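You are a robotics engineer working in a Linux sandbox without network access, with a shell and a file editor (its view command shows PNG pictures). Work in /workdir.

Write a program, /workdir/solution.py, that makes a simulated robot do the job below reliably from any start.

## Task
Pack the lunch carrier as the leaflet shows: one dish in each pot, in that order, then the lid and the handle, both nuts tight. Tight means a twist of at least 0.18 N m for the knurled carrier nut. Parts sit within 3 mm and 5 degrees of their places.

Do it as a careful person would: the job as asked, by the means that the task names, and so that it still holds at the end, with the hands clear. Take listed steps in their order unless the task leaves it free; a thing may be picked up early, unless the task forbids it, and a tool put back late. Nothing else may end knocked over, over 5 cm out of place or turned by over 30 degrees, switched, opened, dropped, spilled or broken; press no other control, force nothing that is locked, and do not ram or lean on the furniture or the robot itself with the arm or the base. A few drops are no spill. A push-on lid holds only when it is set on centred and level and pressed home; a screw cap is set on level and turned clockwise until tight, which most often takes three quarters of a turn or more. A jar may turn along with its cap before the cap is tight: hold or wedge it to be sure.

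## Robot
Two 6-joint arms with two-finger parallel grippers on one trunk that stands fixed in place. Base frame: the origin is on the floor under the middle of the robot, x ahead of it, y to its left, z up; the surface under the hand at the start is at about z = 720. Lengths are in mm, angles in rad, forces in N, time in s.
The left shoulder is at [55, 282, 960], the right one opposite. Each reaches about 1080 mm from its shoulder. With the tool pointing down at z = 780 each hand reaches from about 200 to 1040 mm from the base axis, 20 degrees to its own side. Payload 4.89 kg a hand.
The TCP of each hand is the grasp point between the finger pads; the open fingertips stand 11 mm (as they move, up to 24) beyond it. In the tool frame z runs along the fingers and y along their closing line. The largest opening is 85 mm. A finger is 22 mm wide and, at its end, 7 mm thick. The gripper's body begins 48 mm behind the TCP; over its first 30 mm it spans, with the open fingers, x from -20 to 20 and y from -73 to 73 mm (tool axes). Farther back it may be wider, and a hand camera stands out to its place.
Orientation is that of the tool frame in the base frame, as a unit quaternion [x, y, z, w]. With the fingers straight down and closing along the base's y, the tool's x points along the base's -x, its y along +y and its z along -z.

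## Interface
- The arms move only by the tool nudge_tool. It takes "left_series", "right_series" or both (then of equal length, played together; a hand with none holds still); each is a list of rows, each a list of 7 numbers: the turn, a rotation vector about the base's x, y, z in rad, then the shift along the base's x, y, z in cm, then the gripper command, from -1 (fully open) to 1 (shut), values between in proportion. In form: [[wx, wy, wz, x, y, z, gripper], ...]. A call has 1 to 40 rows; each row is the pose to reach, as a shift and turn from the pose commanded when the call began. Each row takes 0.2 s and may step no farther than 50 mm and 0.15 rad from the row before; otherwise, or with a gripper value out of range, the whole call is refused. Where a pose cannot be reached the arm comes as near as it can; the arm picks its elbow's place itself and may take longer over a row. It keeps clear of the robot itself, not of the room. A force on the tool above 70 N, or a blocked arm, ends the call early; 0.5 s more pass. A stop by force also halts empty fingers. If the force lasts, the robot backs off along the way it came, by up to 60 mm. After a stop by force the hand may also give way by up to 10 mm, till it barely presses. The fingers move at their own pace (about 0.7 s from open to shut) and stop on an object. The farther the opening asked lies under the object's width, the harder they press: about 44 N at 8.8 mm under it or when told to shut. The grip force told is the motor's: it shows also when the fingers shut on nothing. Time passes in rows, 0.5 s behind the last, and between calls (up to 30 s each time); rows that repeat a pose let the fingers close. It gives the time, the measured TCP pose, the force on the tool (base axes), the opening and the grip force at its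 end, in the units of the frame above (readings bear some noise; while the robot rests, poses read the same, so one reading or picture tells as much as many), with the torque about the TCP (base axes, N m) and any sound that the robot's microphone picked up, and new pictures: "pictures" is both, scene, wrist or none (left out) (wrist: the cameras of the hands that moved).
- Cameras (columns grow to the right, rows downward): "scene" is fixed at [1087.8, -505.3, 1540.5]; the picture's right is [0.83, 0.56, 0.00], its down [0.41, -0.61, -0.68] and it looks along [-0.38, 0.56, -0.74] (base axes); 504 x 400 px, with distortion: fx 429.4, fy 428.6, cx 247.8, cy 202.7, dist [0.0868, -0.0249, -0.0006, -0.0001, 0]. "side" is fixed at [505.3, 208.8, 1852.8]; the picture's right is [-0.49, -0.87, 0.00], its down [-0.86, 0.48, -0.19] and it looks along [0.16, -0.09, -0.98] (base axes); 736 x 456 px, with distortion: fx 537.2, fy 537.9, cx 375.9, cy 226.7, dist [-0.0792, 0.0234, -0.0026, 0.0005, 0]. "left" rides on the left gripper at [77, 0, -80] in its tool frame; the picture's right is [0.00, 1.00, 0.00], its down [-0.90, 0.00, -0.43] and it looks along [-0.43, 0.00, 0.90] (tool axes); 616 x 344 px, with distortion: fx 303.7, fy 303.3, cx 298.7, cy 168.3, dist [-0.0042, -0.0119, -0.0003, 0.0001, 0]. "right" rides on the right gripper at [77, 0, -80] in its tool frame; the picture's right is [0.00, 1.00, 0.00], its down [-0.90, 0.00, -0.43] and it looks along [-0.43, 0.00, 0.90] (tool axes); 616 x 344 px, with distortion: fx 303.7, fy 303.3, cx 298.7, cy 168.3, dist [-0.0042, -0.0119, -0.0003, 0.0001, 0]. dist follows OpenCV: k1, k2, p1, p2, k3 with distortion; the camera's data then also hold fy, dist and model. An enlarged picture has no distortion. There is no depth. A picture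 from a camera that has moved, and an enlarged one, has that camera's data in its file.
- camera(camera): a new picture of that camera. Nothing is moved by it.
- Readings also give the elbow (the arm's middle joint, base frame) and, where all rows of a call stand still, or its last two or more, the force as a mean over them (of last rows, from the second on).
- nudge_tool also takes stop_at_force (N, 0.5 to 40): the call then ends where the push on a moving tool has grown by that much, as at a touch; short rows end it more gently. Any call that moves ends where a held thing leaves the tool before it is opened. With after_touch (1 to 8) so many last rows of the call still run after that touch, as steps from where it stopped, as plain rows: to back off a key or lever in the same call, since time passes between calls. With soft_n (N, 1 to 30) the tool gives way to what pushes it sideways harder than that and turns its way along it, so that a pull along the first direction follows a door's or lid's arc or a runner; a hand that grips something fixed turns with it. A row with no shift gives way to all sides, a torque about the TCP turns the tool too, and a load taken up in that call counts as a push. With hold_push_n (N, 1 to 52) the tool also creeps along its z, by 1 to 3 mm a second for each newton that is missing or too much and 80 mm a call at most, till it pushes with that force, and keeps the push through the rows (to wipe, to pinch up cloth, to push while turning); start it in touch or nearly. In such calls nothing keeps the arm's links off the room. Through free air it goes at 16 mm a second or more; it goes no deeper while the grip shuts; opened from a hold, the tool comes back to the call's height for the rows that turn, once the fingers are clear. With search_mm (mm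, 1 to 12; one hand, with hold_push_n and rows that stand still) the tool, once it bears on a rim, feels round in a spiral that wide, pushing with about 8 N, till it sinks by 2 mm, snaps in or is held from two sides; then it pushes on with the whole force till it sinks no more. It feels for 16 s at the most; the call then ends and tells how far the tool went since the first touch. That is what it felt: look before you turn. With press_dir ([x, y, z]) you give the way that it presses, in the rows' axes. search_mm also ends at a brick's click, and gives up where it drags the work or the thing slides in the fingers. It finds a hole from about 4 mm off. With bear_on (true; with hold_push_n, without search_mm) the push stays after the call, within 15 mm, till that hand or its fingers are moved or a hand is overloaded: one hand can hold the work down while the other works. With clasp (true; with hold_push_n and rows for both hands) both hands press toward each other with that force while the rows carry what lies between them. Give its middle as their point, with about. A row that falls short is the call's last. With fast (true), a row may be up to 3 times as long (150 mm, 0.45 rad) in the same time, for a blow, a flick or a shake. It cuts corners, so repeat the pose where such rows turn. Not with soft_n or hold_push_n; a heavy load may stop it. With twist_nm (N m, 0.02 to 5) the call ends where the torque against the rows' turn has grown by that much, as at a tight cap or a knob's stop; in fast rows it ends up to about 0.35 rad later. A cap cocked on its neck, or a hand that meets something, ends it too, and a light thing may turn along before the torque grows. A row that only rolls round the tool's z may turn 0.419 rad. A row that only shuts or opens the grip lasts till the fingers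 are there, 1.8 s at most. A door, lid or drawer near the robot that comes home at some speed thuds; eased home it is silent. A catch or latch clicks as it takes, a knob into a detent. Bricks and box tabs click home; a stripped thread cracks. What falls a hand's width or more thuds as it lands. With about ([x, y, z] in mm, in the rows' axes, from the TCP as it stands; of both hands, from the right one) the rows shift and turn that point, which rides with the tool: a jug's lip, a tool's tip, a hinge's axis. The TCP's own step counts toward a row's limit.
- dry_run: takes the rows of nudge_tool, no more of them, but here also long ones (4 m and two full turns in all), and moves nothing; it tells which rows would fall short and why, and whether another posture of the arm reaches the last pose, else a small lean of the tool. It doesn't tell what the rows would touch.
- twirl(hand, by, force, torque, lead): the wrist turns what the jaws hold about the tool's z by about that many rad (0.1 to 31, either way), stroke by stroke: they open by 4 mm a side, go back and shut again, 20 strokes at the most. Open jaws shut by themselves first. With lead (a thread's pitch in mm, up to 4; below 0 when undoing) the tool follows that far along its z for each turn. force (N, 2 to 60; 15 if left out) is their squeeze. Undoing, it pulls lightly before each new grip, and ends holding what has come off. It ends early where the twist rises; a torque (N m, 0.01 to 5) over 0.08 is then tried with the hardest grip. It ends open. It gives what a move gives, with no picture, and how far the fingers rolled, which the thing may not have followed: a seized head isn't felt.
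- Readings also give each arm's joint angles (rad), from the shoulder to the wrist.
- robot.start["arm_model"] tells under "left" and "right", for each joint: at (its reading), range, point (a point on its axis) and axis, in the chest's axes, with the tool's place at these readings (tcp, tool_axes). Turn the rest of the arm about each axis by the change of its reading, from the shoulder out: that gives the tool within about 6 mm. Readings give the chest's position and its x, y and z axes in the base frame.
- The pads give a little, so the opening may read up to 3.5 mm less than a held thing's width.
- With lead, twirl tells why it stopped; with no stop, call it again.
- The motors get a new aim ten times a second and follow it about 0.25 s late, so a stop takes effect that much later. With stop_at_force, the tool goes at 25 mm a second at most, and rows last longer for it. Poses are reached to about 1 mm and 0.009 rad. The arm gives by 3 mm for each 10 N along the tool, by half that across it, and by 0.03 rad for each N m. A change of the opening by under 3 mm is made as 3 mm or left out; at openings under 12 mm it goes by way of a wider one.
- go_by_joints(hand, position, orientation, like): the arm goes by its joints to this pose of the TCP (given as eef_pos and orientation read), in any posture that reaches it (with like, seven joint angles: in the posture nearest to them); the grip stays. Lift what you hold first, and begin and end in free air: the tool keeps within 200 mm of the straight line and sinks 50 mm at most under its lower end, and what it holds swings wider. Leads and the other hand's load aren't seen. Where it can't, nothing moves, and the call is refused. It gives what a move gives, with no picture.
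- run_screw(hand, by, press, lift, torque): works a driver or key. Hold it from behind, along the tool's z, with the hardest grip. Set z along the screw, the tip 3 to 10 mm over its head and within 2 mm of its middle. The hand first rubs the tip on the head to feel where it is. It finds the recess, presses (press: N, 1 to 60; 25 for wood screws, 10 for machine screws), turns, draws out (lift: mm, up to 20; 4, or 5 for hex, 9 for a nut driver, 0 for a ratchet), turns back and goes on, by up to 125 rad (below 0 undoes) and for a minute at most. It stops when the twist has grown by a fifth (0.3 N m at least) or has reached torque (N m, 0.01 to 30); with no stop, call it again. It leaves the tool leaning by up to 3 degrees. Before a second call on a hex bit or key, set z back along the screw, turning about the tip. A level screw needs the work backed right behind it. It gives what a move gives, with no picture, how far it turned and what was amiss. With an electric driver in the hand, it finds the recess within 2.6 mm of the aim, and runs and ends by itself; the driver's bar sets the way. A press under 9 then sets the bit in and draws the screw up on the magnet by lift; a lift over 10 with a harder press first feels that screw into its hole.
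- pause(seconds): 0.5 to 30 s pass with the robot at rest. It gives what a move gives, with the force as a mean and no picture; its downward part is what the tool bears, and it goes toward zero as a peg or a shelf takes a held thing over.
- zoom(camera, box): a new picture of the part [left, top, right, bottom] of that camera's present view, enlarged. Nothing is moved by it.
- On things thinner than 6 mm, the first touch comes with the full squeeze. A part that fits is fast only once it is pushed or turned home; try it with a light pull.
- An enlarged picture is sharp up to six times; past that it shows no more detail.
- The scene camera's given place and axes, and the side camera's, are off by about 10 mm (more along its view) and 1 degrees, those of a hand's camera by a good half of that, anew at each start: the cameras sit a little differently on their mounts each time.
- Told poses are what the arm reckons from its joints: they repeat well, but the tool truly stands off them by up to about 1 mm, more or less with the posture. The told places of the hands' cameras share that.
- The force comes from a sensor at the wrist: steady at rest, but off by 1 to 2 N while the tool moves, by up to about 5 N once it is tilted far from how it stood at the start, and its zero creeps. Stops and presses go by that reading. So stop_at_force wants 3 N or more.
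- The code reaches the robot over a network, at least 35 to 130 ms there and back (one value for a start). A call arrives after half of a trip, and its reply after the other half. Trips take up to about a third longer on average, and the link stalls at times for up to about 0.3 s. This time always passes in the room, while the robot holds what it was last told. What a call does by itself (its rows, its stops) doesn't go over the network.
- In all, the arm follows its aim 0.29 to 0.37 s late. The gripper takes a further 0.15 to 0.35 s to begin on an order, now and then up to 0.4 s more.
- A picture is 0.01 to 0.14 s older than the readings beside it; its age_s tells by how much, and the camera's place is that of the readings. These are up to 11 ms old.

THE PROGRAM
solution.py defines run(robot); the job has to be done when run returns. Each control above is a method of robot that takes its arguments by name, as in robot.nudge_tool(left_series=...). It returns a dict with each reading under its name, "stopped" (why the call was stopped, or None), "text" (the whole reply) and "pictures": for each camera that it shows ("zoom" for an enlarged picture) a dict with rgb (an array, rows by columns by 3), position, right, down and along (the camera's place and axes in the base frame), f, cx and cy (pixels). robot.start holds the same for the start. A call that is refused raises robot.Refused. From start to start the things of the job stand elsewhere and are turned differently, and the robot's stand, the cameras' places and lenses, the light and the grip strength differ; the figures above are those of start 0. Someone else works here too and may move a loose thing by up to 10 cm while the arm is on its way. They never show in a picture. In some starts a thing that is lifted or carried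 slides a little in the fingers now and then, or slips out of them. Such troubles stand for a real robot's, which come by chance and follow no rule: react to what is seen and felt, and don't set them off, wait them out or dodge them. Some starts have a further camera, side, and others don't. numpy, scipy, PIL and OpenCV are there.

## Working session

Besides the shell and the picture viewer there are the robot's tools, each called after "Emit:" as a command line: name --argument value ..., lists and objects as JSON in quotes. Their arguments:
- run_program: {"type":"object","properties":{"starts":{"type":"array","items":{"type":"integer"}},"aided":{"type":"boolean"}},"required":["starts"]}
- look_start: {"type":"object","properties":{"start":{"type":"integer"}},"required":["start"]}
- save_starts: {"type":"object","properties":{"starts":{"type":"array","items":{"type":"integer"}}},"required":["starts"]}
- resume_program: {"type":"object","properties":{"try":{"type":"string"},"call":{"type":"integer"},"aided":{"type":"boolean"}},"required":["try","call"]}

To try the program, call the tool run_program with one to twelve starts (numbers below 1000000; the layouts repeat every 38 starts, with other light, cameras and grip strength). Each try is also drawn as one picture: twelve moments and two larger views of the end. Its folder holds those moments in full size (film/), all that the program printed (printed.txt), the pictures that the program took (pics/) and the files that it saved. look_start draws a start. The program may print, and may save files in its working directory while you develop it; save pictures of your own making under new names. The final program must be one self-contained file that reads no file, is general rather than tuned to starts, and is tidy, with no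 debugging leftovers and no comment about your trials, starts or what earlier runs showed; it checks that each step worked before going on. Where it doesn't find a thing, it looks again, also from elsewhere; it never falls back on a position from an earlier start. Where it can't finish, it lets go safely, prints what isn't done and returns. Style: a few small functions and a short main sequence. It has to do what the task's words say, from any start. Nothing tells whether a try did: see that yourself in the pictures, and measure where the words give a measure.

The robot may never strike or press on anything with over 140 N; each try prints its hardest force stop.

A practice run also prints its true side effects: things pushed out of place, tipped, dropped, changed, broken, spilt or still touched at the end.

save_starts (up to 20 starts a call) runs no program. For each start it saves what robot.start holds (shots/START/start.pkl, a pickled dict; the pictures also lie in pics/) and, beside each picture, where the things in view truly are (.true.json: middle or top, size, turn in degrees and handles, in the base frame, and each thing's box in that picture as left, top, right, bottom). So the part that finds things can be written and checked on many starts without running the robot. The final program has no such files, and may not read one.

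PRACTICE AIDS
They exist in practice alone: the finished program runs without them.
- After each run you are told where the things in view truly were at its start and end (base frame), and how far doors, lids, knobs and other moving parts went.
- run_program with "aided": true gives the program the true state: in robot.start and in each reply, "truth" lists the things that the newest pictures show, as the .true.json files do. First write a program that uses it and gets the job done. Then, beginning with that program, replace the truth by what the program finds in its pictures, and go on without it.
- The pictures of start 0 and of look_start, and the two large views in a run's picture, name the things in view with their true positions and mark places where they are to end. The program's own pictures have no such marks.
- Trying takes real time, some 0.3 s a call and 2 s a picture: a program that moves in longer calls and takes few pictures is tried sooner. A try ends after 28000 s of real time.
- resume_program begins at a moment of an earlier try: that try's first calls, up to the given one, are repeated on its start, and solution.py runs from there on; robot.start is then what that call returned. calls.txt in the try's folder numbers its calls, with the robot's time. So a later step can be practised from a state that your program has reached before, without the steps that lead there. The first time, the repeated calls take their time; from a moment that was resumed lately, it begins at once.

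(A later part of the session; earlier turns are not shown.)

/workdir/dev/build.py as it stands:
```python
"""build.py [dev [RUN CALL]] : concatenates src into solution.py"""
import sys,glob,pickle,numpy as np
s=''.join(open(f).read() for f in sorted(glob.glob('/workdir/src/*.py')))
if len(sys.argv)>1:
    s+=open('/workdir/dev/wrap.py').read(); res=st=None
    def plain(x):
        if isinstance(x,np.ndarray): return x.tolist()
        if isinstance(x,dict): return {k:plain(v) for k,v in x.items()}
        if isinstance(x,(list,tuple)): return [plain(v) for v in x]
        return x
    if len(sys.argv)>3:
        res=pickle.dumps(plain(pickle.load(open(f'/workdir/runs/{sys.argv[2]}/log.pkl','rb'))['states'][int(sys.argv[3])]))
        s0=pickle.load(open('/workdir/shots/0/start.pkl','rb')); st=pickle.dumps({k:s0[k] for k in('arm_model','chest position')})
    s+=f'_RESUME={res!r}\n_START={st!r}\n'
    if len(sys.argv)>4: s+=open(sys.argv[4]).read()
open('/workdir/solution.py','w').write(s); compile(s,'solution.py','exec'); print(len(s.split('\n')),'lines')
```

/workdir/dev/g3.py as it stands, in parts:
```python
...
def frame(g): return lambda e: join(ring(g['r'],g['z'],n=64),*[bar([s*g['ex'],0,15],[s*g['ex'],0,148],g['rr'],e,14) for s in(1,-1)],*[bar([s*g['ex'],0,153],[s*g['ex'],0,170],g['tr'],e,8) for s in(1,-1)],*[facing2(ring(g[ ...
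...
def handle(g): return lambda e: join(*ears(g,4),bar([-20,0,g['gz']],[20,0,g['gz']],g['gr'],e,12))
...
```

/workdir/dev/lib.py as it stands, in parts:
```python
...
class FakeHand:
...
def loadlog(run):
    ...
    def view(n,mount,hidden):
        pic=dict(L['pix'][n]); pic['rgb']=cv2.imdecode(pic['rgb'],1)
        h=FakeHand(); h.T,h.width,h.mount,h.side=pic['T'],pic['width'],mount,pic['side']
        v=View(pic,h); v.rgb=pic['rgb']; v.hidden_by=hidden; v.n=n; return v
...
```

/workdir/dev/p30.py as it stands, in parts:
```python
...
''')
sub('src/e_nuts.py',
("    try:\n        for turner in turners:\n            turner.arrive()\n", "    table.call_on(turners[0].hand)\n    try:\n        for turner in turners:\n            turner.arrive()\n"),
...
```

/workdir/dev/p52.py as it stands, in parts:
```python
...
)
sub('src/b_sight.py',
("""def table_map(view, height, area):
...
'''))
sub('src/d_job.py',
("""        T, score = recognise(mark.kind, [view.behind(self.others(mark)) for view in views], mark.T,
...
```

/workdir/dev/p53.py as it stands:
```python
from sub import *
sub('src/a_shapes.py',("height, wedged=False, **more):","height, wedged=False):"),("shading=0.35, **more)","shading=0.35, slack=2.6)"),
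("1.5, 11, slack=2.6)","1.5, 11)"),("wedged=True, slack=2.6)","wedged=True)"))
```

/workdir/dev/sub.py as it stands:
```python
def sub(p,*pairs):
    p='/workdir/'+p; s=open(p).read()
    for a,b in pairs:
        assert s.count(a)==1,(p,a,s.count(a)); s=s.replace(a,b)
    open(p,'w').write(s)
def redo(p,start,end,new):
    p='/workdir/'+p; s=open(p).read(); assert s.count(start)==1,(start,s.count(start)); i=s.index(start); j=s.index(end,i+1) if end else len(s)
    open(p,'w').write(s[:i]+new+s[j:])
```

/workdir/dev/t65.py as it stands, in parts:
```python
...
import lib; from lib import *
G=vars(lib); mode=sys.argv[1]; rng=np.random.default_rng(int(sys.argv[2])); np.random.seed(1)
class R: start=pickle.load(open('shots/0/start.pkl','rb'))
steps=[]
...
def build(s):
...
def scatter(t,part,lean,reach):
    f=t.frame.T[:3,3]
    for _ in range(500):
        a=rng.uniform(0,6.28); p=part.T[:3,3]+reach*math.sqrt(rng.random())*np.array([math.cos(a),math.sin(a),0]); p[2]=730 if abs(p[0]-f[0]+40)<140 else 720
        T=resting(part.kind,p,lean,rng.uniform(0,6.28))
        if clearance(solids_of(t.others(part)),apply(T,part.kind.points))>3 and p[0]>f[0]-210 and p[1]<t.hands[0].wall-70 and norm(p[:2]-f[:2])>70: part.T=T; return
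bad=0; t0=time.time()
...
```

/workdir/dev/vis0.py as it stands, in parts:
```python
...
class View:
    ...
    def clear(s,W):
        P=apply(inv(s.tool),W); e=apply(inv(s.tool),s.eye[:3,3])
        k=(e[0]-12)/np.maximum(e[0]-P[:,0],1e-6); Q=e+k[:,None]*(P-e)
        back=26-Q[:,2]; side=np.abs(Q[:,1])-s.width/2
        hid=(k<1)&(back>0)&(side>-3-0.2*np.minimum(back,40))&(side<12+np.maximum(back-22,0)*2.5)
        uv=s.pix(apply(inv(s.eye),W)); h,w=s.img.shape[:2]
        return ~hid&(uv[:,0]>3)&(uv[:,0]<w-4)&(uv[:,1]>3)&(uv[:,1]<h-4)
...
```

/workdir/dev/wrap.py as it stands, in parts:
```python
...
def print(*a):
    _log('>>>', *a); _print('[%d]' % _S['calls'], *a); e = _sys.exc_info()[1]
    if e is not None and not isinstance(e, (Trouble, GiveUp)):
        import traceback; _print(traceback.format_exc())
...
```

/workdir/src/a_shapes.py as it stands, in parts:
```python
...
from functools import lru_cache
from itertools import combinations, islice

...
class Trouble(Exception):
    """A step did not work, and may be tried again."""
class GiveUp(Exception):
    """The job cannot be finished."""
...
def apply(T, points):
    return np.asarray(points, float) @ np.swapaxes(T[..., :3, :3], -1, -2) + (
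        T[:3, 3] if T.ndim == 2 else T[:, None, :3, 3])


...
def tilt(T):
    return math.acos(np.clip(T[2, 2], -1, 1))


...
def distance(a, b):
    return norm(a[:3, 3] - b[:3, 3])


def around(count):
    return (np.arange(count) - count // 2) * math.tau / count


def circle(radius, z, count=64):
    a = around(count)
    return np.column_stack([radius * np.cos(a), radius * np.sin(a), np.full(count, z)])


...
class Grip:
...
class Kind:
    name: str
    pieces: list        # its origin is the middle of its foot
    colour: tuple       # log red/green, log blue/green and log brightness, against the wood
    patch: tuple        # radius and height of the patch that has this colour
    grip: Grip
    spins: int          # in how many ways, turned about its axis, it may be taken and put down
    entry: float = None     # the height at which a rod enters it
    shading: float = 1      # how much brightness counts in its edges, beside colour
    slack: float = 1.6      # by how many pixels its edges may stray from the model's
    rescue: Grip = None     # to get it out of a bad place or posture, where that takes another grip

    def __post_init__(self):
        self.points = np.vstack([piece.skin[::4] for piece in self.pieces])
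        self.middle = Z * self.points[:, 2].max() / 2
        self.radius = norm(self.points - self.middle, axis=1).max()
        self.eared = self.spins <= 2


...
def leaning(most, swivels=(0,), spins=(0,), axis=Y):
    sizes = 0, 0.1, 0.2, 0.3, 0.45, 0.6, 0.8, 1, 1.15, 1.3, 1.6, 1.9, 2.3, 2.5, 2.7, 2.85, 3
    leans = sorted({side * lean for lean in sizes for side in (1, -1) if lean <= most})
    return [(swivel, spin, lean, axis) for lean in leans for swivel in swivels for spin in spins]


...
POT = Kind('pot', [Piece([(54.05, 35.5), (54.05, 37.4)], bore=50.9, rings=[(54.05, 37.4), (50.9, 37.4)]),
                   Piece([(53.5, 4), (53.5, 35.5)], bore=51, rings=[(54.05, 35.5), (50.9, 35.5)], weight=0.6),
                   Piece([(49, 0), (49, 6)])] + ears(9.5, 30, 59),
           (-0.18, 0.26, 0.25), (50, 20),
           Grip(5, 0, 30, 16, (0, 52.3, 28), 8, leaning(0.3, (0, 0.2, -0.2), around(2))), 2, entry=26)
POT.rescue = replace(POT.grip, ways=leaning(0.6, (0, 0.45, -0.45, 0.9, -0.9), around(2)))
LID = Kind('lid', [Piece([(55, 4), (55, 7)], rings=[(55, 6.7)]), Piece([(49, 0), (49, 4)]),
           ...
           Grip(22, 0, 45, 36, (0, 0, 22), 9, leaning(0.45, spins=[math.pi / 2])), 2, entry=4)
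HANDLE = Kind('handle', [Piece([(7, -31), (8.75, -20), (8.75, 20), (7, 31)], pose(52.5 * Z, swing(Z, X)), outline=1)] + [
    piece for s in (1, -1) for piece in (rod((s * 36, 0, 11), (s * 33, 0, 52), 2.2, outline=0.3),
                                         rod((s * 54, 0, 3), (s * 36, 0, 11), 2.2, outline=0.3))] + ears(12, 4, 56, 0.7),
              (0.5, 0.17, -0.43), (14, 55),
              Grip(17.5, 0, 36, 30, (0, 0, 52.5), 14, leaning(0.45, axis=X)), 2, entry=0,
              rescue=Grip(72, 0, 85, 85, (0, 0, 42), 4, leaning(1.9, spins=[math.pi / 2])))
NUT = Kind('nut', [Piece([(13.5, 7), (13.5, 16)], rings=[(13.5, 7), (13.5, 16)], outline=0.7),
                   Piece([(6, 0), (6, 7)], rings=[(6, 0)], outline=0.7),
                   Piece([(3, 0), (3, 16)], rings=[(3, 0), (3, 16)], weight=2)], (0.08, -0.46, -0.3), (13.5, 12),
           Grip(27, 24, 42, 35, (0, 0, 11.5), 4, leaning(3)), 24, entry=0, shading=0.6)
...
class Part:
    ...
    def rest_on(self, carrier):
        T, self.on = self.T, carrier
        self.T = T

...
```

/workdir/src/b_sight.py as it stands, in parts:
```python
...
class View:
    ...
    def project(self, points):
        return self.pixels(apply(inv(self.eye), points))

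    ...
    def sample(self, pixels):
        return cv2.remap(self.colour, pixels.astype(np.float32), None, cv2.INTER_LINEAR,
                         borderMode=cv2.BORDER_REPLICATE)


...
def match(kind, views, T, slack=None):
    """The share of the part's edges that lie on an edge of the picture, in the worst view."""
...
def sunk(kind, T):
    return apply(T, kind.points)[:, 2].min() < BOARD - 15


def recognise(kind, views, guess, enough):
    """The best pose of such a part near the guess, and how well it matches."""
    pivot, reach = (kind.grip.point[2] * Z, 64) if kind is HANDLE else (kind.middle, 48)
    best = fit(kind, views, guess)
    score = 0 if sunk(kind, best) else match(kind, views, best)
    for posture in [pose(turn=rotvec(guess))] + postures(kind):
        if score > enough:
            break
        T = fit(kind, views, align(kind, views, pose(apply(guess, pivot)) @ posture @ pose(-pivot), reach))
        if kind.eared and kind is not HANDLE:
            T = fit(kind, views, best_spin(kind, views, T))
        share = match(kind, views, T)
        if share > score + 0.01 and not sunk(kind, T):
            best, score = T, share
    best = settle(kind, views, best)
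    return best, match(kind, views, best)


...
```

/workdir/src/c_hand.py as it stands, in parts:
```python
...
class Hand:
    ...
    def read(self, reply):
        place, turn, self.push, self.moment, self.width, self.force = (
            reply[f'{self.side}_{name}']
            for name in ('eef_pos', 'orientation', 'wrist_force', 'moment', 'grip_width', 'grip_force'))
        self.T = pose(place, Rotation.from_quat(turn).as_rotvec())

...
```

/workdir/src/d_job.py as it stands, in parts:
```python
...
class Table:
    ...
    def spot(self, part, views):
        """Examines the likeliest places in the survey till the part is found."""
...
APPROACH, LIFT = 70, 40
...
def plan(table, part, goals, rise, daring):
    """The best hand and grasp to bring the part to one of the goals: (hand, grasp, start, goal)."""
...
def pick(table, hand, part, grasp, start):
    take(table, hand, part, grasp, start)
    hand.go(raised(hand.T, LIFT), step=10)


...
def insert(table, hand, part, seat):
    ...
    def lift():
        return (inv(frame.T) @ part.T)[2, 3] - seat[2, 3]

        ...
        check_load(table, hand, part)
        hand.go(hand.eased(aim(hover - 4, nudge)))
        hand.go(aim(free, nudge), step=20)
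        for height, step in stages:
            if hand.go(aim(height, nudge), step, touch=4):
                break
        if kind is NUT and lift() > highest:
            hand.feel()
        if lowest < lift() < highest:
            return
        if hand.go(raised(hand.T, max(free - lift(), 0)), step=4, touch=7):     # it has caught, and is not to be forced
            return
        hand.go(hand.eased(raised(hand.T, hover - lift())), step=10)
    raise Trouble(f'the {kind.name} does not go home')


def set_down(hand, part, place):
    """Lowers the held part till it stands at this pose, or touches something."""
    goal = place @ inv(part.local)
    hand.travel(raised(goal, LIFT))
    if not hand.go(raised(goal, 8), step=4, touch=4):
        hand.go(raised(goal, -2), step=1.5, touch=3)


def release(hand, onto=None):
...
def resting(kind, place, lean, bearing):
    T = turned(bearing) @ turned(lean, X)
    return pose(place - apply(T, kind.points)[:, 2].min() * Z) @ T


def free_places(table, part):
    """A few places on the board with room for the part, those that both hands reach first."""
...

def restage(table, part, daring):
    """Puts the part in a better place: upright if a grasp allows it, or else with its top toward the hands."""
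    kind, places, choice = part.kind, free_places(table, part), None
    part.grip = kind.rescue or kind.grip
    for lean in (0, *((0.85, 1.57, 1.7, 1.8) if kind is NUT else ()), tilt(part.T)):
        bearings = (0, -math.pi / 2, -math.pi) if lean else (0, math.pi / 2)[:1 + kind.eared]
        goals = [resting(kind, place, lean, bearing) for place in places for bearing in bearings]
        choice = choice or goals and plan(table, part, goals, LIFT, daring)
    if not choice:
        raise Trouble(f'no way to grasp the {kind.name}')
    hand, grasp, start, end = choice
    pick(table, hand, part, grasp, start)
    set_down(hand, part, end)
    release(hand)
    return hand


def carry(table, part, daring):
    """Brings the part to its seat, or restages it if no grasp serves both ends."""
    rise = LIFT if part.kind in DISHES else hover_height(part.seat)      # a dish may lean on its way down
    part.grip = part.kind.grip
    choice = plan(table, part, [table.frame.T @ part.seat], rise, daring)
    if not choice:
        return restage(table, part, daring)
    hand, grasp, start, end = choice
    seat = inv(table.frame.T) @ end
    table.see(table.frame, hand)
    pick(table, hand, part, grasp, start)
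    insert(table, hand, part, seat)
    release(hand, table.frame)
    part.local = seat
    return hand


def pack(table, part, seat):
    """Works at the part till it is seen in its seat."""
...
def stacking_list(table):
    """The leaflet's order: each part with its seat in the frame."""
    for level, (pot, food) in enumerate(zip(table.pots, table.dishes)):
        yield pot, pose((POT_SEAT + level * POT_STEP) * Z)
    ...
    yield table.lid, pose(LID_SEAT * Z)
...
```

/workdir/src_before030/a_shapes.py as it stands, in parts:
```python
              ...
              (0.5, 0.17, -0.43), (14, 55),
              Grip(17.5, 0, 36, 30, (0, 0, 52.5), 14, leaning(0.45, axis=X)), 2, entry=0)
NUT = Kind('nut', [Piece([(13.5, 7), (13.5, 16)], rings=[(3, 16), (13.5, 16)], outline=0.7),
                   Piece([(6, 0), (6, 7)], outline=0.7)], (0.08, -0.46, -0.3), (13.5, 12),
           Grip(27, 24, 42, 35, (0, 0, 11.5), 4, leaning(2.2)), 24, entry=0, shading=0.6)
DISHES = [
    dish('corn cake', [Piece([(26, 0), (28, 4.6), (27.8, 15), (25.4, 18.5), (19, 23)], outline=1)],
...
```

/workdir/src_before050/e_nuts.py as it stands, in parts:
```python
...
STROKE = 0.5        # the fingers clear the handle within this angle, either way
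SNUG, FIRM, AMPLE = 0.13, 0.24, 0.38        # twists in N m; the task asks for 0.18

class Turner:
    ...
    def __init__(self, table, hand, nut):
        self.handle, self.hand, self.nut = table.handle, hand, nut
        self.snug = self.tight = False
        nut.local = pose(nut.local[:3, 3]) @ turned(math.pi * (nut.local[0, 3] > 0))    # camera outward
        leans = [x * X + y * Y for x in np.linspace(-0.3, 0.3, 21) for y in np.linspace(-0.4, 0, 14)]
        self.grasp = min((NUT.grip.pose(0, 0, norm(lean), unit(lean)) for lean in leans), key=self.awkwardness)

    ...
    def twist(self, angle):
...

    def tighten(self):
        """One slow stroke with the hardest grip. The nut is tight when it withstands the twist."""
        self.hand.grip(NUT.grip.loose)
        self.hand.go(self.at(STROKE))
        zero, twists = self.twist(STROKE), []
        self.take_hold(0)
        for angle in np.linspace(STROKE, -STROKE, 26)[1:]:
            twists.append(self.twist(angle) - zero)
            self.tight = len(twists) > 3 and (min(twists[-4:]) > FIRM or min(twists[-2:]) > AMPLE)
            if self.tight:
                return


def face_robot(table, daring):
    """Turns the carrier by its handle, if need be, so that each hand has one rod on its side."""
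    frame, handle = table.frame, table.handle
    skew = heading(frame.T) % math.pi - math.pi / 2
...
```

View /workdir/o90.png

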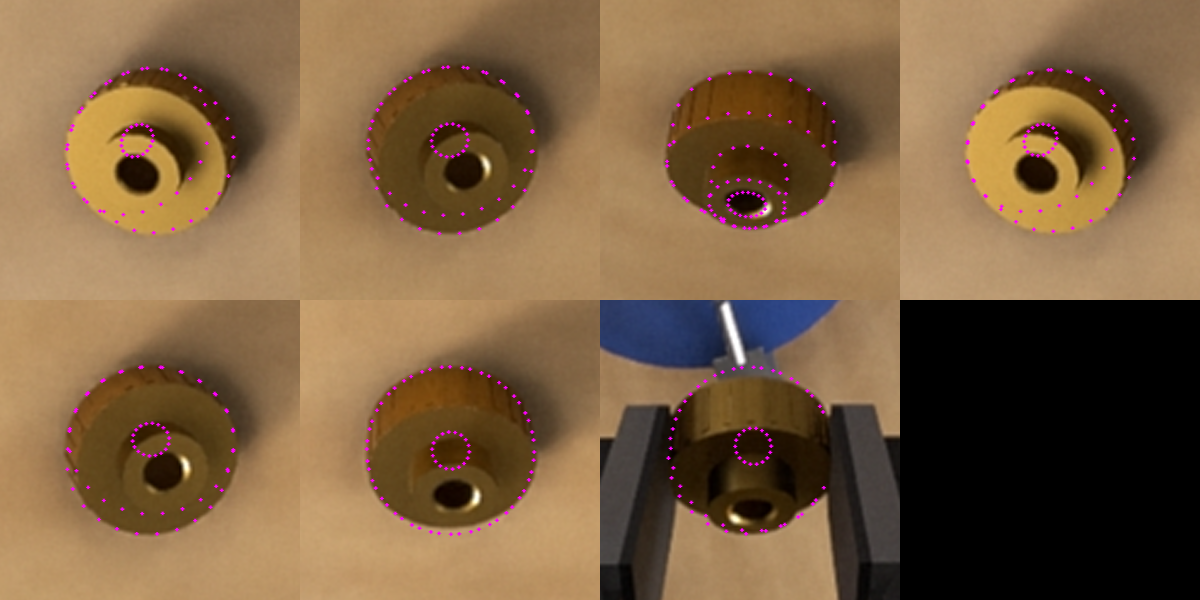

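```bash
cd /workdir; cp -r src src_before055; cat > dev/p54.py <<'E'
from sub import *
sub('src/b_sight.py',
("def recognise(kind, views, guess, enough):", '''def dark_bore(view, T):
    """From 0 to 1, how clearly the bore of a nut at T lies on a dark spot."""
    end = 16 * ((inv(T) @ view.eye)[2, 3] > 0)
    hole, face = (np.median(view.sample(view.project(apply(T, circle(radius, end, 16)))[None])[0, :, 2])
                  for radius in (1.5, 4.6))
    return np.clip((face - hole) / 0.5, 0, 1)


def merit(kind, views, T):
    """How likely this pose is. By its edges alone, a nut upside down is much like one on its side."""
    if sunk(kind, T):
        return 0
    return match(kind, views, T) + (0.2 * np.mean([dark_bore(view, T) for view in views]) if kind is NUT else 0)


def recognise(kind, views, guess, enough):'''),
("    score = 0 if sunk(kind, best) else match(kind, views, best)\n", "    score = merit(kind, views, best)\n"),
("""        share = match(kind, views, T)
        if share > score + 0.01 and not sunk(kind, T):
""", """        share = merit(kind, views, T)
        if share > score + 0.01:
"""))
sub('src/a_shapes.py',
("    rescue: Grip = None     # to get it out of a bad place or posture, where that takes another grip",
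 "    rescues: list = ()      # to get it out of a bad place or posture, where that takes other grips"),
("POT.rescue = replace(POT.grip, ways=leaning(0.6, (0, 0.45, -0.45, 0.9, -0.9), around(2)))",
 "POT.rescues = [replace(POT.grip, ways=leaning(0.6, (0, 0.45, -0.45, 0.9, -0.9), around(2)))]"),
("              rescue=Grip(72, 0, 85, 85, (0, 0, 42), 4, leaning(1.9, spins=[math.pi / 2])))",
 """              rescues=[Grip(width, 0, 85, 85, (0, 0, height), 4, leaning(1.9, spins=[math.pi / 2]))
                       for width, height in ((72, 42), (74.5, 19))])"""))
redo('src/d_job.py', "def restage(", "def carry(", '''def restage(table, part, daring):
    """Puts the part in a better place: upright if a grasp allows it, or else with its top toward the hands."""
    kind, places = part.kind, free_places(table, part)
    leans = 0, *((0.85, 1.57, 1.7, 1.8) if kind is NUT else ()), tilt(part.T)
    for lean, part.grip in product(leans, kind.rescues or [kind.grip]):
        bearings = (0, -math.pi / 2, -math.pi) if lean else (0, math.pi / 2)[:1 + kind.eared]
        goals = [resting(kind, place, lean, bearing) for place in places for bearing in bearings]
        choice = goals and plan(table, part, goals, LIFT, daring)
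        if choice:
            hand, grasp, start, end = choice
            pick(table, hand, part, grasp, start)
            set_down(hand, part, end)
            release(hand)
            return hand
    raise Trouble(f'no way to grasp the {kind.name}')


''')
sub('src/a_shapes.py', ("from itertools import combinations, islice", "from itertools import combinations, islice, product"))
sub('src/d_job.py',
("""        if lowest < lift() < highest:
            return
""", """        astray = kind is NUT and norm((inv(frame.T) @ part.T - seat)[:2, 3]) > 3
        if lowest < lift() < highest and not astray:
            return
"""))
sub('src/e_nuts.py',
("SNUG, FIRM, AMPLE = 0.13, 0.24, 0.38 ", "SNUG, ENOUGH, FIRM, AMPLE = 0.13, 0.2, 0.24, 0.38 "),
("        self.snug = self.tight = False\n", "        self.snug, self.tight, self.hard_strokes = False, False, 0\n"),
("""            if self.tight:
                return

""", """            if self.tight:
                return
        # Weak fingers slip round the knurl before that: then three strokes in all have to show enough twist.
        self.hard_strokes += np.minimum(twists[:-1], twists[1:]).max() > ENOUGH
        self.tight = self.hard_strokes >= 3

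"""))
E
PYTHONPATH=dev:$PYTHONPATH python dev/p54.py && grep -h "release nut" runs/04[57]_*/log.txt runs/054_*/log.txt | sed 's/.*release nut//' | tr -d '[]' | awk '{x=$1<0?-$1:$1; printf "%.1f/%.1f ", sqrt((x-68)^2+$2^2), $3}'; echo
cat > dev/t91.py <<'E'
from lib import *
import itertools
for run in sys.argv[1:]:
  L=[e for e in loadlog(run) if e['kind']=='nut' and e['tag']=='rec']
  for e in L:
    if e['score']<0.55: continue
    vs=e['get'](); t0=time.time()
    T,q=recognise(NUT,vs,e['T0'],0.85 if len(vs)==2 else 0.7)
    ch=distance(T,e['T'])>1 or abs(tilt(T)-tilt(e['T']))>0.1
    if ch or run.endswith('306'): print(run,e['n'],len(vs),'old',e['T'][:3,3].round(1),'%.0f %.2f'%(math.degrees(tilt(e['T'])),e['score']),np.round([dark_bore(v,e['T']) for v in vs],1),'new',T[:3,3].round(1),'%.0f %.2f'%(math.degrees(tilt(T)),q),np.round([dark_bore(v,T) for v in vs],1),'CHANGED' if ch else '',flush=True)
  print(run,len(L))
E
(PYTHONPATH=dev:$PYTHONPATH timeout 500 python dev/t91.py 054_start306 > o91a.txt 2>&1 &
PYTHONPATH=dev:$PYTHONPATH timeout 500 python dev/t91.py 054_start304 054_start319 054_start323 054_start330 054_start338 054_start341 054_start316 047_start295 047_start278 047_start292 047_start289 > o91b.txt 2>&1; wait); cat o91a.txt o91b.txt
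```

```text
0.2/160.9 5.1/159.4 0.2/160.2 0.6/159.9 0.4/161.6 0.4/159.7 2.4/160.9 0.4/159.8 0.6/161.4 0.7/159.3 0.0/160.0 2.1/160.5 1.1/160.2 0.3/160.6 1.8/160.8 0.4/160.2 0.7/159.9 2.4/161.4 0.3/160.9 0.2/161.6 4.4/159.8 0.6/160.9 2.7/161.2 0.4/161.2 1.4/159.9 0.1/160.0 0.4/160.8 0.3/158.9 0.6/159.4 1.6/160.7 0.6/160.8 0.9/159.9 1.9/160.6 0.4/159.8 1.6/160.8 0.4/161.3 2.6/159.3 0.0/159.8 4.5/159.9 0.6/161.4 5.4/159.6 4.6/161.7 0.4/159.8 0.4/160.3 0.4/161.3 1.0/160.0 2.3/160.5 8.6/159.3 0.3/159.6 1.5/160.7 0.4/160.3 2.0/159.9 0.5/160.0 0.3/160.1 0.3/160.8 3.6/158.7 0.1/160.2 0.3/159.9 4.5/157.0 3.3/160.7 
054_start306 94 2 old [ 904.9 -240.9  729. ] 0 0.95 [1. 1.] new [ 904.9 -240.9  729. ] 0 0.95 [1. 1.] 
054_start306 99 2 old [976.7 134.1 718.8] 0 0.98 [1. 1.] new [976.7 134.1 718.8] 0 0.98 [1. 1.] 
054_start306 699 2 old [ 904.5 -240.8  730.5] 0 0.98 [1. 1.] new [ 904.5 -240.8  730.5] 0 0.98 [1. 1.] 
054_start306 703 3 old [ 904.4 -240.9  730.3] 0 0.95 [1. 1. 1.] new [ 904.4 -240.9  730.3] 0 0.95 [1. 1. 1.] 
054_start306 725 2 old [858.6 -68.6 859.4] 37 0.90 [0. 0.] new [858.6 -68.6 859.4] 37 0.90 [0. 0.] 
054_start306 741 2 old [ 880.2 -196.   728.7] 45 0.74 [0.  0.1] new [ 873.4 -200.3  746.5] 176 0.67 [1. 1.] CHANGED
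054_start306 749 2 old [ 881.5 -197.2  727.7] 45 0.74 [0.  0.1] new [ 873.8 -200.3  746.3] 177 0.71 [1. 1.] CHANGED
054_start306 757 2 old [ 881.6 -197.4  727.4] 45 0.74 [0. 0.] new [ 873.7 -200.1  746.4] 177 0.72 [1. 1.] CHANGED
054_start306 761 3 old [ 873.8 -200.1  745.8] 177 0.72 [1. 1. 1.] new [ 874.1 -200.   723.4] 0 0.67 [0.  0.9 0. ] CHANGED
054_start306 772 2 old [ 881.2 -196.6  728.5] 47 0.73 [0.  0.1] new [ 873.7 -200.1  746.2] 177 0.72 [1. 1.] CHANGED
054_start306 780 2 old [ 881.9 -197.8  726.3] 45 0.74 [0. 0.] new [ 873.9 -200.4  745.4] 176 0.69 [1. 1.] CHANGED
054_start306 784 3 old [ 880.4 -202.7  724.9] 35 0.67 [0.  0.  0.7] new [ 874.4 -200.1  722.5] 0 0.66 [0.  1.  0.2] CHANGED
054_start306 795 2 old [ 882.  -197.9  727.6] 46 0.76 [0. 0.] new [ 873.9 -200.2  746.4] 177 0.71 [1. 1.] CHANGED
054_start306 803 2 old [ 882.  -198.   726.9] 45 0.72 [0. 0.] new [ 873.9 -200.1  746. ] 177 0.72 [1. 1.] CHANGED
054_start306 807 3 old [ 882.2 -198.1  726.6] 45 0.69 [0. 0. 1.] new [ 882.3 -198.4  726.5] 45 0.69 [0.  0.1 0.9] 
054_start306 830 2 old [857.4 -68.3 861.6] 36 0.93 [0. 0.] new [857.4 -68.3 861.6] 36 0.93 [0. 0.] 
054_start306 834 2 old [867.3 -63.5 866.3] 94 0.82 [0.7 0. ] new [867.3 -63.5 866.3] 94 0.82 [0.7 0. ] 
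054_start306 838 2 old [858.2 -68.6 860.5] 37 0.89 [0. 0.] new [858.2 -68.6 860.5] 37 0.89 [0. 0.] 
054_start306 898 2 old [ 576.6 -325.1  760.2] 68 0.56 [0. 0.] new [ 581.8 -350.4  750.4] 69 0.51 [0.1 0.7] CHANGED
054_start306 35
054_start304 10
054_start319 829 2 old [851.2  96.1 867.8] 12 0.70 [0.1 0. ] new [864.9 105.2 877.3] 69 0.57 [1.  0.2] CHANGED
054_start319 15
054_start323 10
054_start330 8
054_start338 8
054_start341 8
054_start316 8
047_start295 8
047_start278 11
047_start292 8
047_start289 8
```

```bash
cd /workdir; cat > dev/p55.py <<'E'
from sub import *
sub('src/d_job.py',
("""        astray = kind is NUT and norm((inv(frame.T) @ part.T - seat)[:2, 3]) > 3
        if lowest < lift() < highest and not astray:
            return
""","""        if lowest < lift() < highest:
            return
"""))
E
PYTHONPATH=dev:$PYTHONPATH python dev/p55.py
cat > dev/t92.py <<'E'
from lib import *
L=[e for e in loadlog('054_start306') if e['kind']=='nut' and e['tag']=='rec']
E={e['n']:e for e in L}
G,_=recognise(NUT,E[749]['get'](),E[749]['T0'],0.85)
for n in (757,761,784,807):
    vs=E[n]['get'](); T,q=recognise(NUT,vs,G,0.85 if len(vs)==2 else 0.7)
    print(n,T[:3,3].round(1),'%.0f %.2f'%(math.degrees(tilt(T)),q),np.round([dark_bore(v,T) for v in vs],1))
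E
PYTHONPATH=dev:$PYTHONPATH python dev/t92.py
sed -i 's/>3 and p\[0\]/>-1 and p[0]/' dev/t65.py
(PYTHONPATH=dev:$PYTHONPATH timeout 400 python dev/t65.py handle 1 3 > o65a.txt 2>&1 &
PYTHONPATH=dev:$PYTHONPATH timeout 400 python dev/t65.py handle 2 3 > o65b.txt 2>&1; wait); cut -c1-260 o65a.txt o65b.txt
```

```text
757 [ 873.7 -200.1  746.3] 177 0.74 [1. 1.]
761 [ 873.8 -200.1  745.8] 177 0.73 [1. 1. 1.]
784 [ 873.8 -200.4  745.5] 176 0.67 [1. 1. 1.]
807 [ 874.  -200.1  745.5] 177 0.70 [1. 1. 1.]
34 OK handle [690.  78. 742.] frame [813. 102.] wall 697 up [ 0.7  0.8 -0.1] l[0.2, -0.2, 0.9]>[0.3, -0.0, 1.6] t1.6 | l[-0.0, 0.0, -1.6]>[0.0, -0.0, 0.0] t1.6 | l[0.0, -0.6, 0.0]>[-1.0, 0.0, 1.6] t0.0 | l[0.0, -0.0, 0.0] IN 4
handle failures 0 41s
6 FAIL handle [736. -34. 742.] frame [855.  -7.] wall 569 up [ 0.3  1.  -0.1] ! | ! | ! | ! | ! 20
17 FAIL handle [722.  -4. 742.] frame [839.  30.] wall 647 up [ 0.2  1.  -0.1] ! | ! | ! | ! | ! 20
handle failures 2 64s
```

```bash
cd /workdir; cat > dev/p56.py <<'E'
from sub import *
sub('src/a_shapes.py',
("""leaning(0.45, axis=X)), 2, entry=0,
              rescues=[Grip(width, 0, 85, 85, (0, 0, height), 4, leaning(1.9, spins=[math.pi / 2]))
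                       for width, height in ((72, 42), (74.5, 19))])
""", """leaning(0.45, axis=X)), 2, entry=0)
HANDLE.rescues = [Grip(72, 0, 85, 85, (0, 0, 42), 4, leaning(1.9, spins=[math.pi / 2])),       # by its two posts
                  Grip(74.5, 0, 85, 85, (0, 0, 19), 4, leaning(1.9, spins=[math.pi / 2])),
                  replace(HANDLE.grip, point=(0, 0, 47.5), bite=5.5, ways=leaning(1.6, axis=X))]
"""))
E
PYTHONPATH=dev:$PYTHONPATH python dev/p56.py
(PYTHONPATH=dev:$PYTHONPATH timeout 400 python dev/t65.py handle 3 3 > o65a.txt 2>&1 &
PYTHONPATH=dev:$PYTHONPATH timeout 400 python dev/t65.py handle 2 3 > o65b.txt 2>&1; wait); cut -c1-260 o65a.txt o65b.txt
cat > dev/t93.py <<'E'
import lib; from lib import *
src=open('dev/t65.py').read().split('bad=0')[0].replace("sys.argv[1]","'handle'").replace("int(sys.argv[2])","1")
exec(src)
for yaw in (91.3,-88.8):
  t=build(333%38); print(t.frame.T[:3,3])
  for part,seat in stacking_list(t):
    if part.kind is not HANDLE: part.T=t.frame.T@seat; part.rest_on(t.frame)
  e=[e for e in loadlog('054_start333') if e['kind']=='handle' and e['n'] in(545,553)][yaw<0]
  t.handle.T=e['T']; steps.clear()
  try: pack(t,t.handle,seat)
  except GiveUp: pass
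  print(steps)
E
PYTHONPATH=dev:$PYTHONPATH python dev/t93.py
```

```text
9 OK handle [630.  -3. 742.] frame [759.  23.] wall 632 up [ 0.7  0.7 -0.1] l[0.2, -0.2, 0.7]>[0.3, -0.0, 1.6] t1.6 | l[-0.0, 0.0, -1.6]>[0.0, -0.0, 0.0] t1.6 | l[0.0, -0.6, 0.0]>[0.0, 1.0, -0.0] t0.0 | l[0.0, 0.0, 1.6] IN 4
17 FAIL handle [724.  -5. 742.] frame [839.  30.] wall 629 up [ 0.9 -0.5 -0.1] ! | ! | ! | ! | ! 20
18 FAIL handle [652.  85. 742.] frame [755.  43.] wall 660 up [ 0.8  0.5 -0.1] ! | ! | ! | ! | ! 20
27 FAIL handle [736.  44. 742.] frame [853.  44.] wall 658 up [ 0.7 -0.7 -0.1] ! | ! | ! | ! | ! 20
handle failures 3 68s
6 FAIL handle [736. -34. 742.] frame [855.  -7.] wall 569 up [ 0.3  1.  -0.1] ! | ! | ! | ! | ! 20
17 FAIL handle [722.  -4. 742.] frame [839.  30.] wall 647 up [ 0.2  1.  -0.1] ! | ! | ! | ! | ! 20
handle failures 2 66s
[755.  -7. 729.]
['l[0.0, -0.3, 0.0]>[-0.3, 0.0, -1.6] t1.6', 'l[0.6, -0.0, 1.6]>[0.0, 1.0, -0.0] t0.0', 'l[0.0, 0.0, 1.6] IN']
[755.  -7. 729.]
['l[-0.0, -0.3, 0.0]>[-0.3, 0.0, -1.6] t1.6', 'l[0.6, -0.0, 1.6]>[0.0, 1.0, -0.0] t0.0', 'l[0.0, 0.0, 1.6] IN']
```

```bash
cd /workdir; sed -i 's/bite=5.5, ways=leaning(1.6, axis=X))\]/bite=3.5, ways=leaning(1.6, (0, 0.3, -0.3), axis=X))]/' src/a_shapes.py
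(PYTHONPATH=dev:$PYTHONPATH timeout 400 python dev/t65.py handle 3 3 > o65a.txt 2>&1 &
PYTHONPATH=dev:$PYTHONPATH timeout 400 python dev/t65.py handle 2 3 > o65b.txt 2>&1; wait); cut -c1-260 o65a.txt o65b.txt; grep -c "PLAN handle 12" runs/0*/log.txt | grep -v ":0"; grep -l "PLAN nut [0-9][0-9]" runs/0*/log.txt; grep -n "PACK\|FASTEN\|TURN" runs/054_start306/log.txt | tail -4
```

```text
9 OK handle [630.  -3. 742.] frame [759.  23.] wall 632 up [ 0.7  0.7 -0.1] l[0.2, -0.2, 0.7]>[0.3, -0.0, 1.6] t1.6 | l[-0.0, 0.0, -1.6]>[0.0, -0.0, 0.0] t1.6 | l[0.0, -0.6, 0.0]>[0.0, 1.0, -0.0] t0.0 | l[0.0, 0.0, 1.6] IN 4
handle failures 0 40s
handle failures 0 39s
runs/046_start257/log.txt:5
runs/054_start333/log.txt:18
runs/020_start130/log.txt
runs/020_start146/log.txt
runs/030_start73/log.txt
runs/045_start240/log.txt
runs/046_start191/log.txt
runs/046_start196/log.txt
runs/046_start208/log.txt
runs/046_start256/log.txt
runs/046_start258/log.txt
runs/046_start264/log.txt
193:[ 614   933 p168] PACK lid
205:[ 651   984 p178] PACK handle
217:[ 687  1060 p188] FASTEN
220:[ 691  1075 p190] PACK nut
```

```bash
cd /workdir
cat > dev/x22.py <<'E'
def fasten(table): raise GiveUp('end of the experiment')
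E
cat > dev/x23.py <<'E'
def turn_nuts(table): raise GiveUp('end of the experiment')
E
python dev/build.py dev 054_start333 493 dev/x22.py; sed -n 545,550p runs/054_start333/calls.txt
```

```text
1537 lines
545 872.5 s zoom
546 885.7 s nudge_tool
547 885.8 s zoom
548 887.7 s nudge_tool
549 887.8 s zoom
550 890.3 s nudge_tool
```

Emit:
resume_program --try "054_start333" --call 545

```text
start 333: the program ran to its end; ended at 1604 s after 321 calls; force stops 0; side effects: none; picture: runs/055_start333/film.png
truly, at the start (base frame, mm): lunch carrier frame middle [755.0, -7.0, 816.0], turned -90.0 degrees; carrier pot middle [777.0, 168.0, 749.0], turned -90.0 degrees; thick corn cake middle [820.0, -280.0, 742.0], turned 122.0 degrees; carrier pot middle [633.0, 168.0, 749.0], turned -90.0 degrees; pork patty middle [551.0, -375.0, 738.0], turned -92.0 degrees; carrier pot middle [811.0, 392.0, 749.0], turned -80.0 degrees; green sauce tub middle [671.0, -319.0, 745.0], turned 139.0 degrees; carrier pot middle [570.0, 377.0, 749.0], turned -104.0 degrees; little caramel flan middle [759.0, -431.0, 744.0], turned -15.0 degrees; carrier lid middle [633.0, -172.0, 744.0], turned -90.0 degrees; carrier handle middle [620.0, -7.0, 760.0], turned -90.0 degrees; knurled carrier nut middle [830.0, -191.0, 738.0], turned 78.0 degrees; knurled carrier nut middle [869.0, 43.0, 728.0], turned -118.0 degrees; green serving mat middle [705.0, -352.0, 732.0], turned -90.0 degrees; lunch board middle [705.0, -7.0, 725.0], turned -90.0 degrees
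truly, at the end (base frame, mm): lunch carrier frame middle [755.0, -7.0, 816.0], turned -90.0 degrees; carrier pot middle [756.0, -7.0, 755.0], turned -90.0 degrees; thick corn cake middle [756.0, -7.0, 752.0], turned 151.0 degrees; carrier pot middle [756.0, -8.0, 789.0], turned 90.0 degrees; pork patty middle [755.0, -8.0, 787.0], turned -64.0 degrees; carrier pot middle [756.0, -7.0, 823.0], turned 90.0 degrees; green sauce tub middle [755.0, -5.0, 821.0], turned 168.0 degrees; carrier pot middle [755.0, -7.0, 857.0], turned 89.0 degrees; little caramel flan middle [755.0, -7.0, 854.0], turned -15.0 degrees; carrier lid middle [755.0, -7.0, 886.0], turned -90.0 degrees; carrier handle middle [756.0, -8.0, 910.0], turned 90.0 degrees; knurled carrier nut middle [830.0, -191.0, 738.0], turned 78.0 degrees; knurled carrier nut middle [869.0, 43.0, 728.0], turned -118.0 degrees; green serving mat middle [705.0, -352.0, 732.0], turned -90.0 degrees
[34] Trying again: the handle was not where it had been.
[81] Trying again: the handle slipped out of the fingers.
[112] Trying again: the handle slipped out of the fingers.
[152] Trying again: the handle was not where it had been.
[179] Trying again: the handle slipped out of the fingers.
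[216] Trying again: the handle was not where it had been.
[318] The job is not done: end of the experiment.
[319] END 1604 s
```

```bash
cd /workdir; grep -v "see lid\|carrier 0" runs/055_start333/log.txt | cut -c1-210
```

```text
[   0     0 p0] PACK handle
[   0     0 p0] PLAN handle 1 ('left', array([-0.  , -0.  ,  1.57]), array([-0.  , -0.  ,  1.57])) 0.3s
[   9   886 p4]  see handle left match 0.39 [640.8  -9.9 732.6] yaw -89.5 tilt 0.0 12.9s
[  13   902 p6]  see handle left match 0.40 [648.   -9.2 727.7] yaw 88.4 tilt 3.6 13.4s
[  18   923 p8]  see handle right match 0.45 [822.8  -4.  817.3] yaw 39.2 tilt 0.0 12.6s
[  34   954 p15]  see handle right match 0.70 [635.7  -8.6 741.3] yaw 89.4 tilt 91.0 11.3s
[  34   954 p15] >>> Trying again: the handle was not where it had been.
[  42   974 p19]  see handle right match 0.83 [636.6  -9.3 741.8] yaw 91.3 tilt 94.3 11.6s
[  42   974 p19] PLAN handle 1 None 0.0s
[  42   974 p19] PLAN handle 12 None 0.1s
[  42   974 p19] PLAN handle 12 None 0.1s
[  42   974 p19] PLAN handle 12 None 0.1s
[  42   974 p19] PLAN handle 18 None 0.1s
[  42   974 p19] PLAN handle 18 ('left', array([ 0.  , -0.25,  0.02]), array([-0.25,  0.  , -1.57])) 0.1s
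[  47   993 p21]  see handle left match 0.78 [637.   -9.7 741.4] yaw -88.6 tilt 94.1 11.4s
[  50  1007 p22]  see handle left match 0.78 [636.9  -9.6 741.6] yaw -88.6 tilt 93.8 0.2s
[  59  1028 p22]    stop left stopped in row 8 (left hand): the force on the tool changed  [663.3, 184.7, 751.6] [0.2, 0.1, 0.1] 76.2 []
[  59  1028 p22]    release handle [663.62 205.6  741.79] gf 35.8
[  70  1043 p26]  see handle left match 0.80 [663.7 208.4 742.1] yaw -179.9 tilt 94.3 11.8s
[  70  1043 p26] PLAN handle 1 None 0.0s
[  70  1043 p26] PLAN handle 12 ('left', array([0.5 , 0.  , 1.57]), array([-1.15,  0.  ,  1.57])) 0.2s
[  74  1058 p28]  see handle left match 0.81 [663.9 208.5 741.2] yaw 0.1 tilt 94.1 12.0s
[  77  1075 p29]  see handle left match 0.73 [663.4 208.6 741.3] yaw 0.1 tilt 92.9 0.3s
[  81  1084 p29] >>> Trying again: the handle slipped out of the fingers.
[  95  1108 p33]  see handle left match 0.76 [662.8 211.5 743.3] yaw 0.7 tilt 95.1 11.6s
[  95  1108 p33] PLAN handle 1 None 0.0s
[  95  1108 p33] PLAN handle 12 ('left', array([0.51, 0.03, 1.58]), array([ 0.  ,  1.15, -0.  ])) 0.1s
[  99  1122 p35]  see handle left match 0.76 [663.  211.5 743.4] yaw 0.8 tilt 94.9 12.0s
[ 102  1140 p36]  see handle left match 0.75 [662.9 211.3 741.2] yaw 1.2 tilt 92.8 13.0s
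[ 112  1174 p36]    stop left stopped in row 6 (left hand): the force on the tool changed  [600.2, 248.3, 784.3] [0.9, 2.7, 0.7] 68.8 []
[ 112  1174 p36] >>> Trying again: the handle slipped out of the fingers.
[ 126  1197 p40]  see handle left match 0.40 [554.  233.1 739.8] yaw 88.4 tilt 94.6 11.3s
[ 130  1211 p42]  see handle left match 0.34 [641.7 261.6 751.2] yaw -35.6 tilt 99.3 11.3s
[ 135  1228 p44]  see handle right match 0.45 [756.6  -7.  877.5] yaw 89.6 tilt 0.0 12.7s
[ 152  1262 p51]  see handle left match 0.89 [585.  248.2 729.1] yaw -90.1 tilt 0.0 0.4s
[ 152  1262 p51] >>> Trying again: the handle was not where it had been.
[ 162  1283 p55]  see handle left match 0.89 [585.1 248.3 729.1] yaw 89.9 tilt 0.0 0.2s
[ 162  1283 p55] PLAN handle 1 ('left', array([-0.  , -0.  , -1.57]), array([-0.  , -0.  , -1.58])) 0.1s
[ 170  1293 p59]  see handle left match 0.89 [584.9 248.1 729.6] yaw -90.1 tilt 0.0 0.2s
[ 174  1300 p60]  see handle left match 0.88 [584.8 248.1 729.7] yaw -90.1 tilt 0.0 0.2s
[ 179  1309 p60]    stop left stopped in row 5 (left hand): the held thing left the tool;  [585.0, 247.8, 985.2] [0.3, -0.3, -0.5] 0.0 ['heard: thud']
[ 179  1309 p60] >>> Trying again: the handle slipped out of the fingers.
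[ 190  1328 p64]  see handle left match 0.30 [560.4 254.7 730.8] yaw 78.8 tilt 0.0 11.9s
[ 194  1342 p66]  see handle left match 0.27 [575.8 252.4 742.5] yaw -83.5 tilt 0.0 12.6s
[ 199  1360 p68]  see handle right match 0.43 [813.4   0.4 818.4] yaw 37.8 tilt 3.4 12.4s
[ 216  1394 p75]  see handle left match 0.72 [585.8 253.7 742.9] yaw -83.3 tilt 108.1 11.7s
[ 216  1394 p75] >>> Trying again: the handle was not where it had been.
[ 226  1420 p79]  see handle left match 0.74 [585.7 253.7 743. ] yaw -83.4 tilt 108.8 10.9s
[ 226  1420 p79] PLAN handle 1 None 0.0s
[ 226  1420 p79] PLAN handle 12 None 0.0s
[ 226  1420 p79] PLAN handle 12 None 0.0s
[ 226  1420 p79] PLAN handle 12 None 0.0s
[ 226  1420 p79] PLAN handle 18 ('left', array([0.  , 0.  , 0.12]), array([0., 0., 0.])) 0.1s
[ 230  1434 p81]  see handle left match 0.76 [585.8 253.7 743.1] yaw -83.3 tilt 109.3 10.6s
[ 233  1447 p82]  see handle left match 0.76 [586.4 254.  740.3] yaw -83.4 tilt 105.1 0.2s
[ 242  1467 p82]    release handle [625.03 -62.62 753.77] gf 35.3
[ 253  1480 p86]  see handle left match 0.85 [630.3 -62.1 740. ] yaw -90.2 tilt 91.9 6.6s
[ 253  1480 p86] PLAN handle 1 None 0.0s
[ 253  1480 p86] PLAN handle 12 ('right', array([-0. , -0.6, -0. ]), array([ 1.  , -0.  , -1.57])) 0.1s
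[ 258  1494 p88]  see handle right match 0.85 [630.2 -62.  740.9] yaw -90.5 tilt 92.0 10.7s
[ 261  1508 p89]  see handle right match 0.85 [630.1 -61.8 741.4] yaw -90.3 tilt 92.4 0.2s
[ 270  1530 p89]    stop right stopped in row 9 (right hand): the force on the tool changed [631.4, -155.5, 782.2] [-3.4, 1.9, 2.9] 70.4 []
[ 270  1530 p89]    release handle [ 631.17 -144.5   729.08] gf 35.1
[ 281  1547 p93]  see handle right match 0.91 [ 632.  -144.5  729.3] yaw 180.0 tilt 0.0 0.1s
[ 281  1547 p93] PLAN handle 1 ('right', array([-0.,  0., -0.]), array([-0.  , -0.  ,  1.57])) 0.0s
[ 289  1556 p97]  see handle right match 0.91 [ 632.2 -144.2  729.2] yaw -0.1 tilt 0.0 0.1s
[ 293  1561 p98]  see handle right match 0.91 [ 632.1 -144.2  729.2] yaw -0.0 tilt 0.0 0.2s
[ 301  1575 p99]    load ['handle 0.93', 'frame 0.84'] w 17.6 36.5 d [-0.43 -0.38  1.22] [-0.93  1.62  0.  ] frame d [-0.92 -0.69] | [731.7  -6.2 915. ] yaw 89.8 tilt 2.1 | [755.1  -7.5 730.4] yaw 89.7 tilt 0.0
[ 306  1585 p99]    stop right stopped in row 8 (right hand): the force on the tool changed [755.5, -8.8, 942.9] [-0.1, 1.6, 1.4] 17.6 []
[ 306  1585 p99]    release handle [  0.24   0.27 148.95] gf 35.5
[ 314  1597 p101]  see handle right match 0.86 [756.2  -8.1 879.4] yaw 89.9 tilt 0.0 0.1s
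[ 318  1601 p103]  see handle right match 0.88 [756.3  -8.1 879.3] yaw 89.9 tilt 0.0 0.1s
[ 318  1601 p103] >>> The job is not done: end of the experiment.
[ 319  1604 p103] >>> END 1604 s
```

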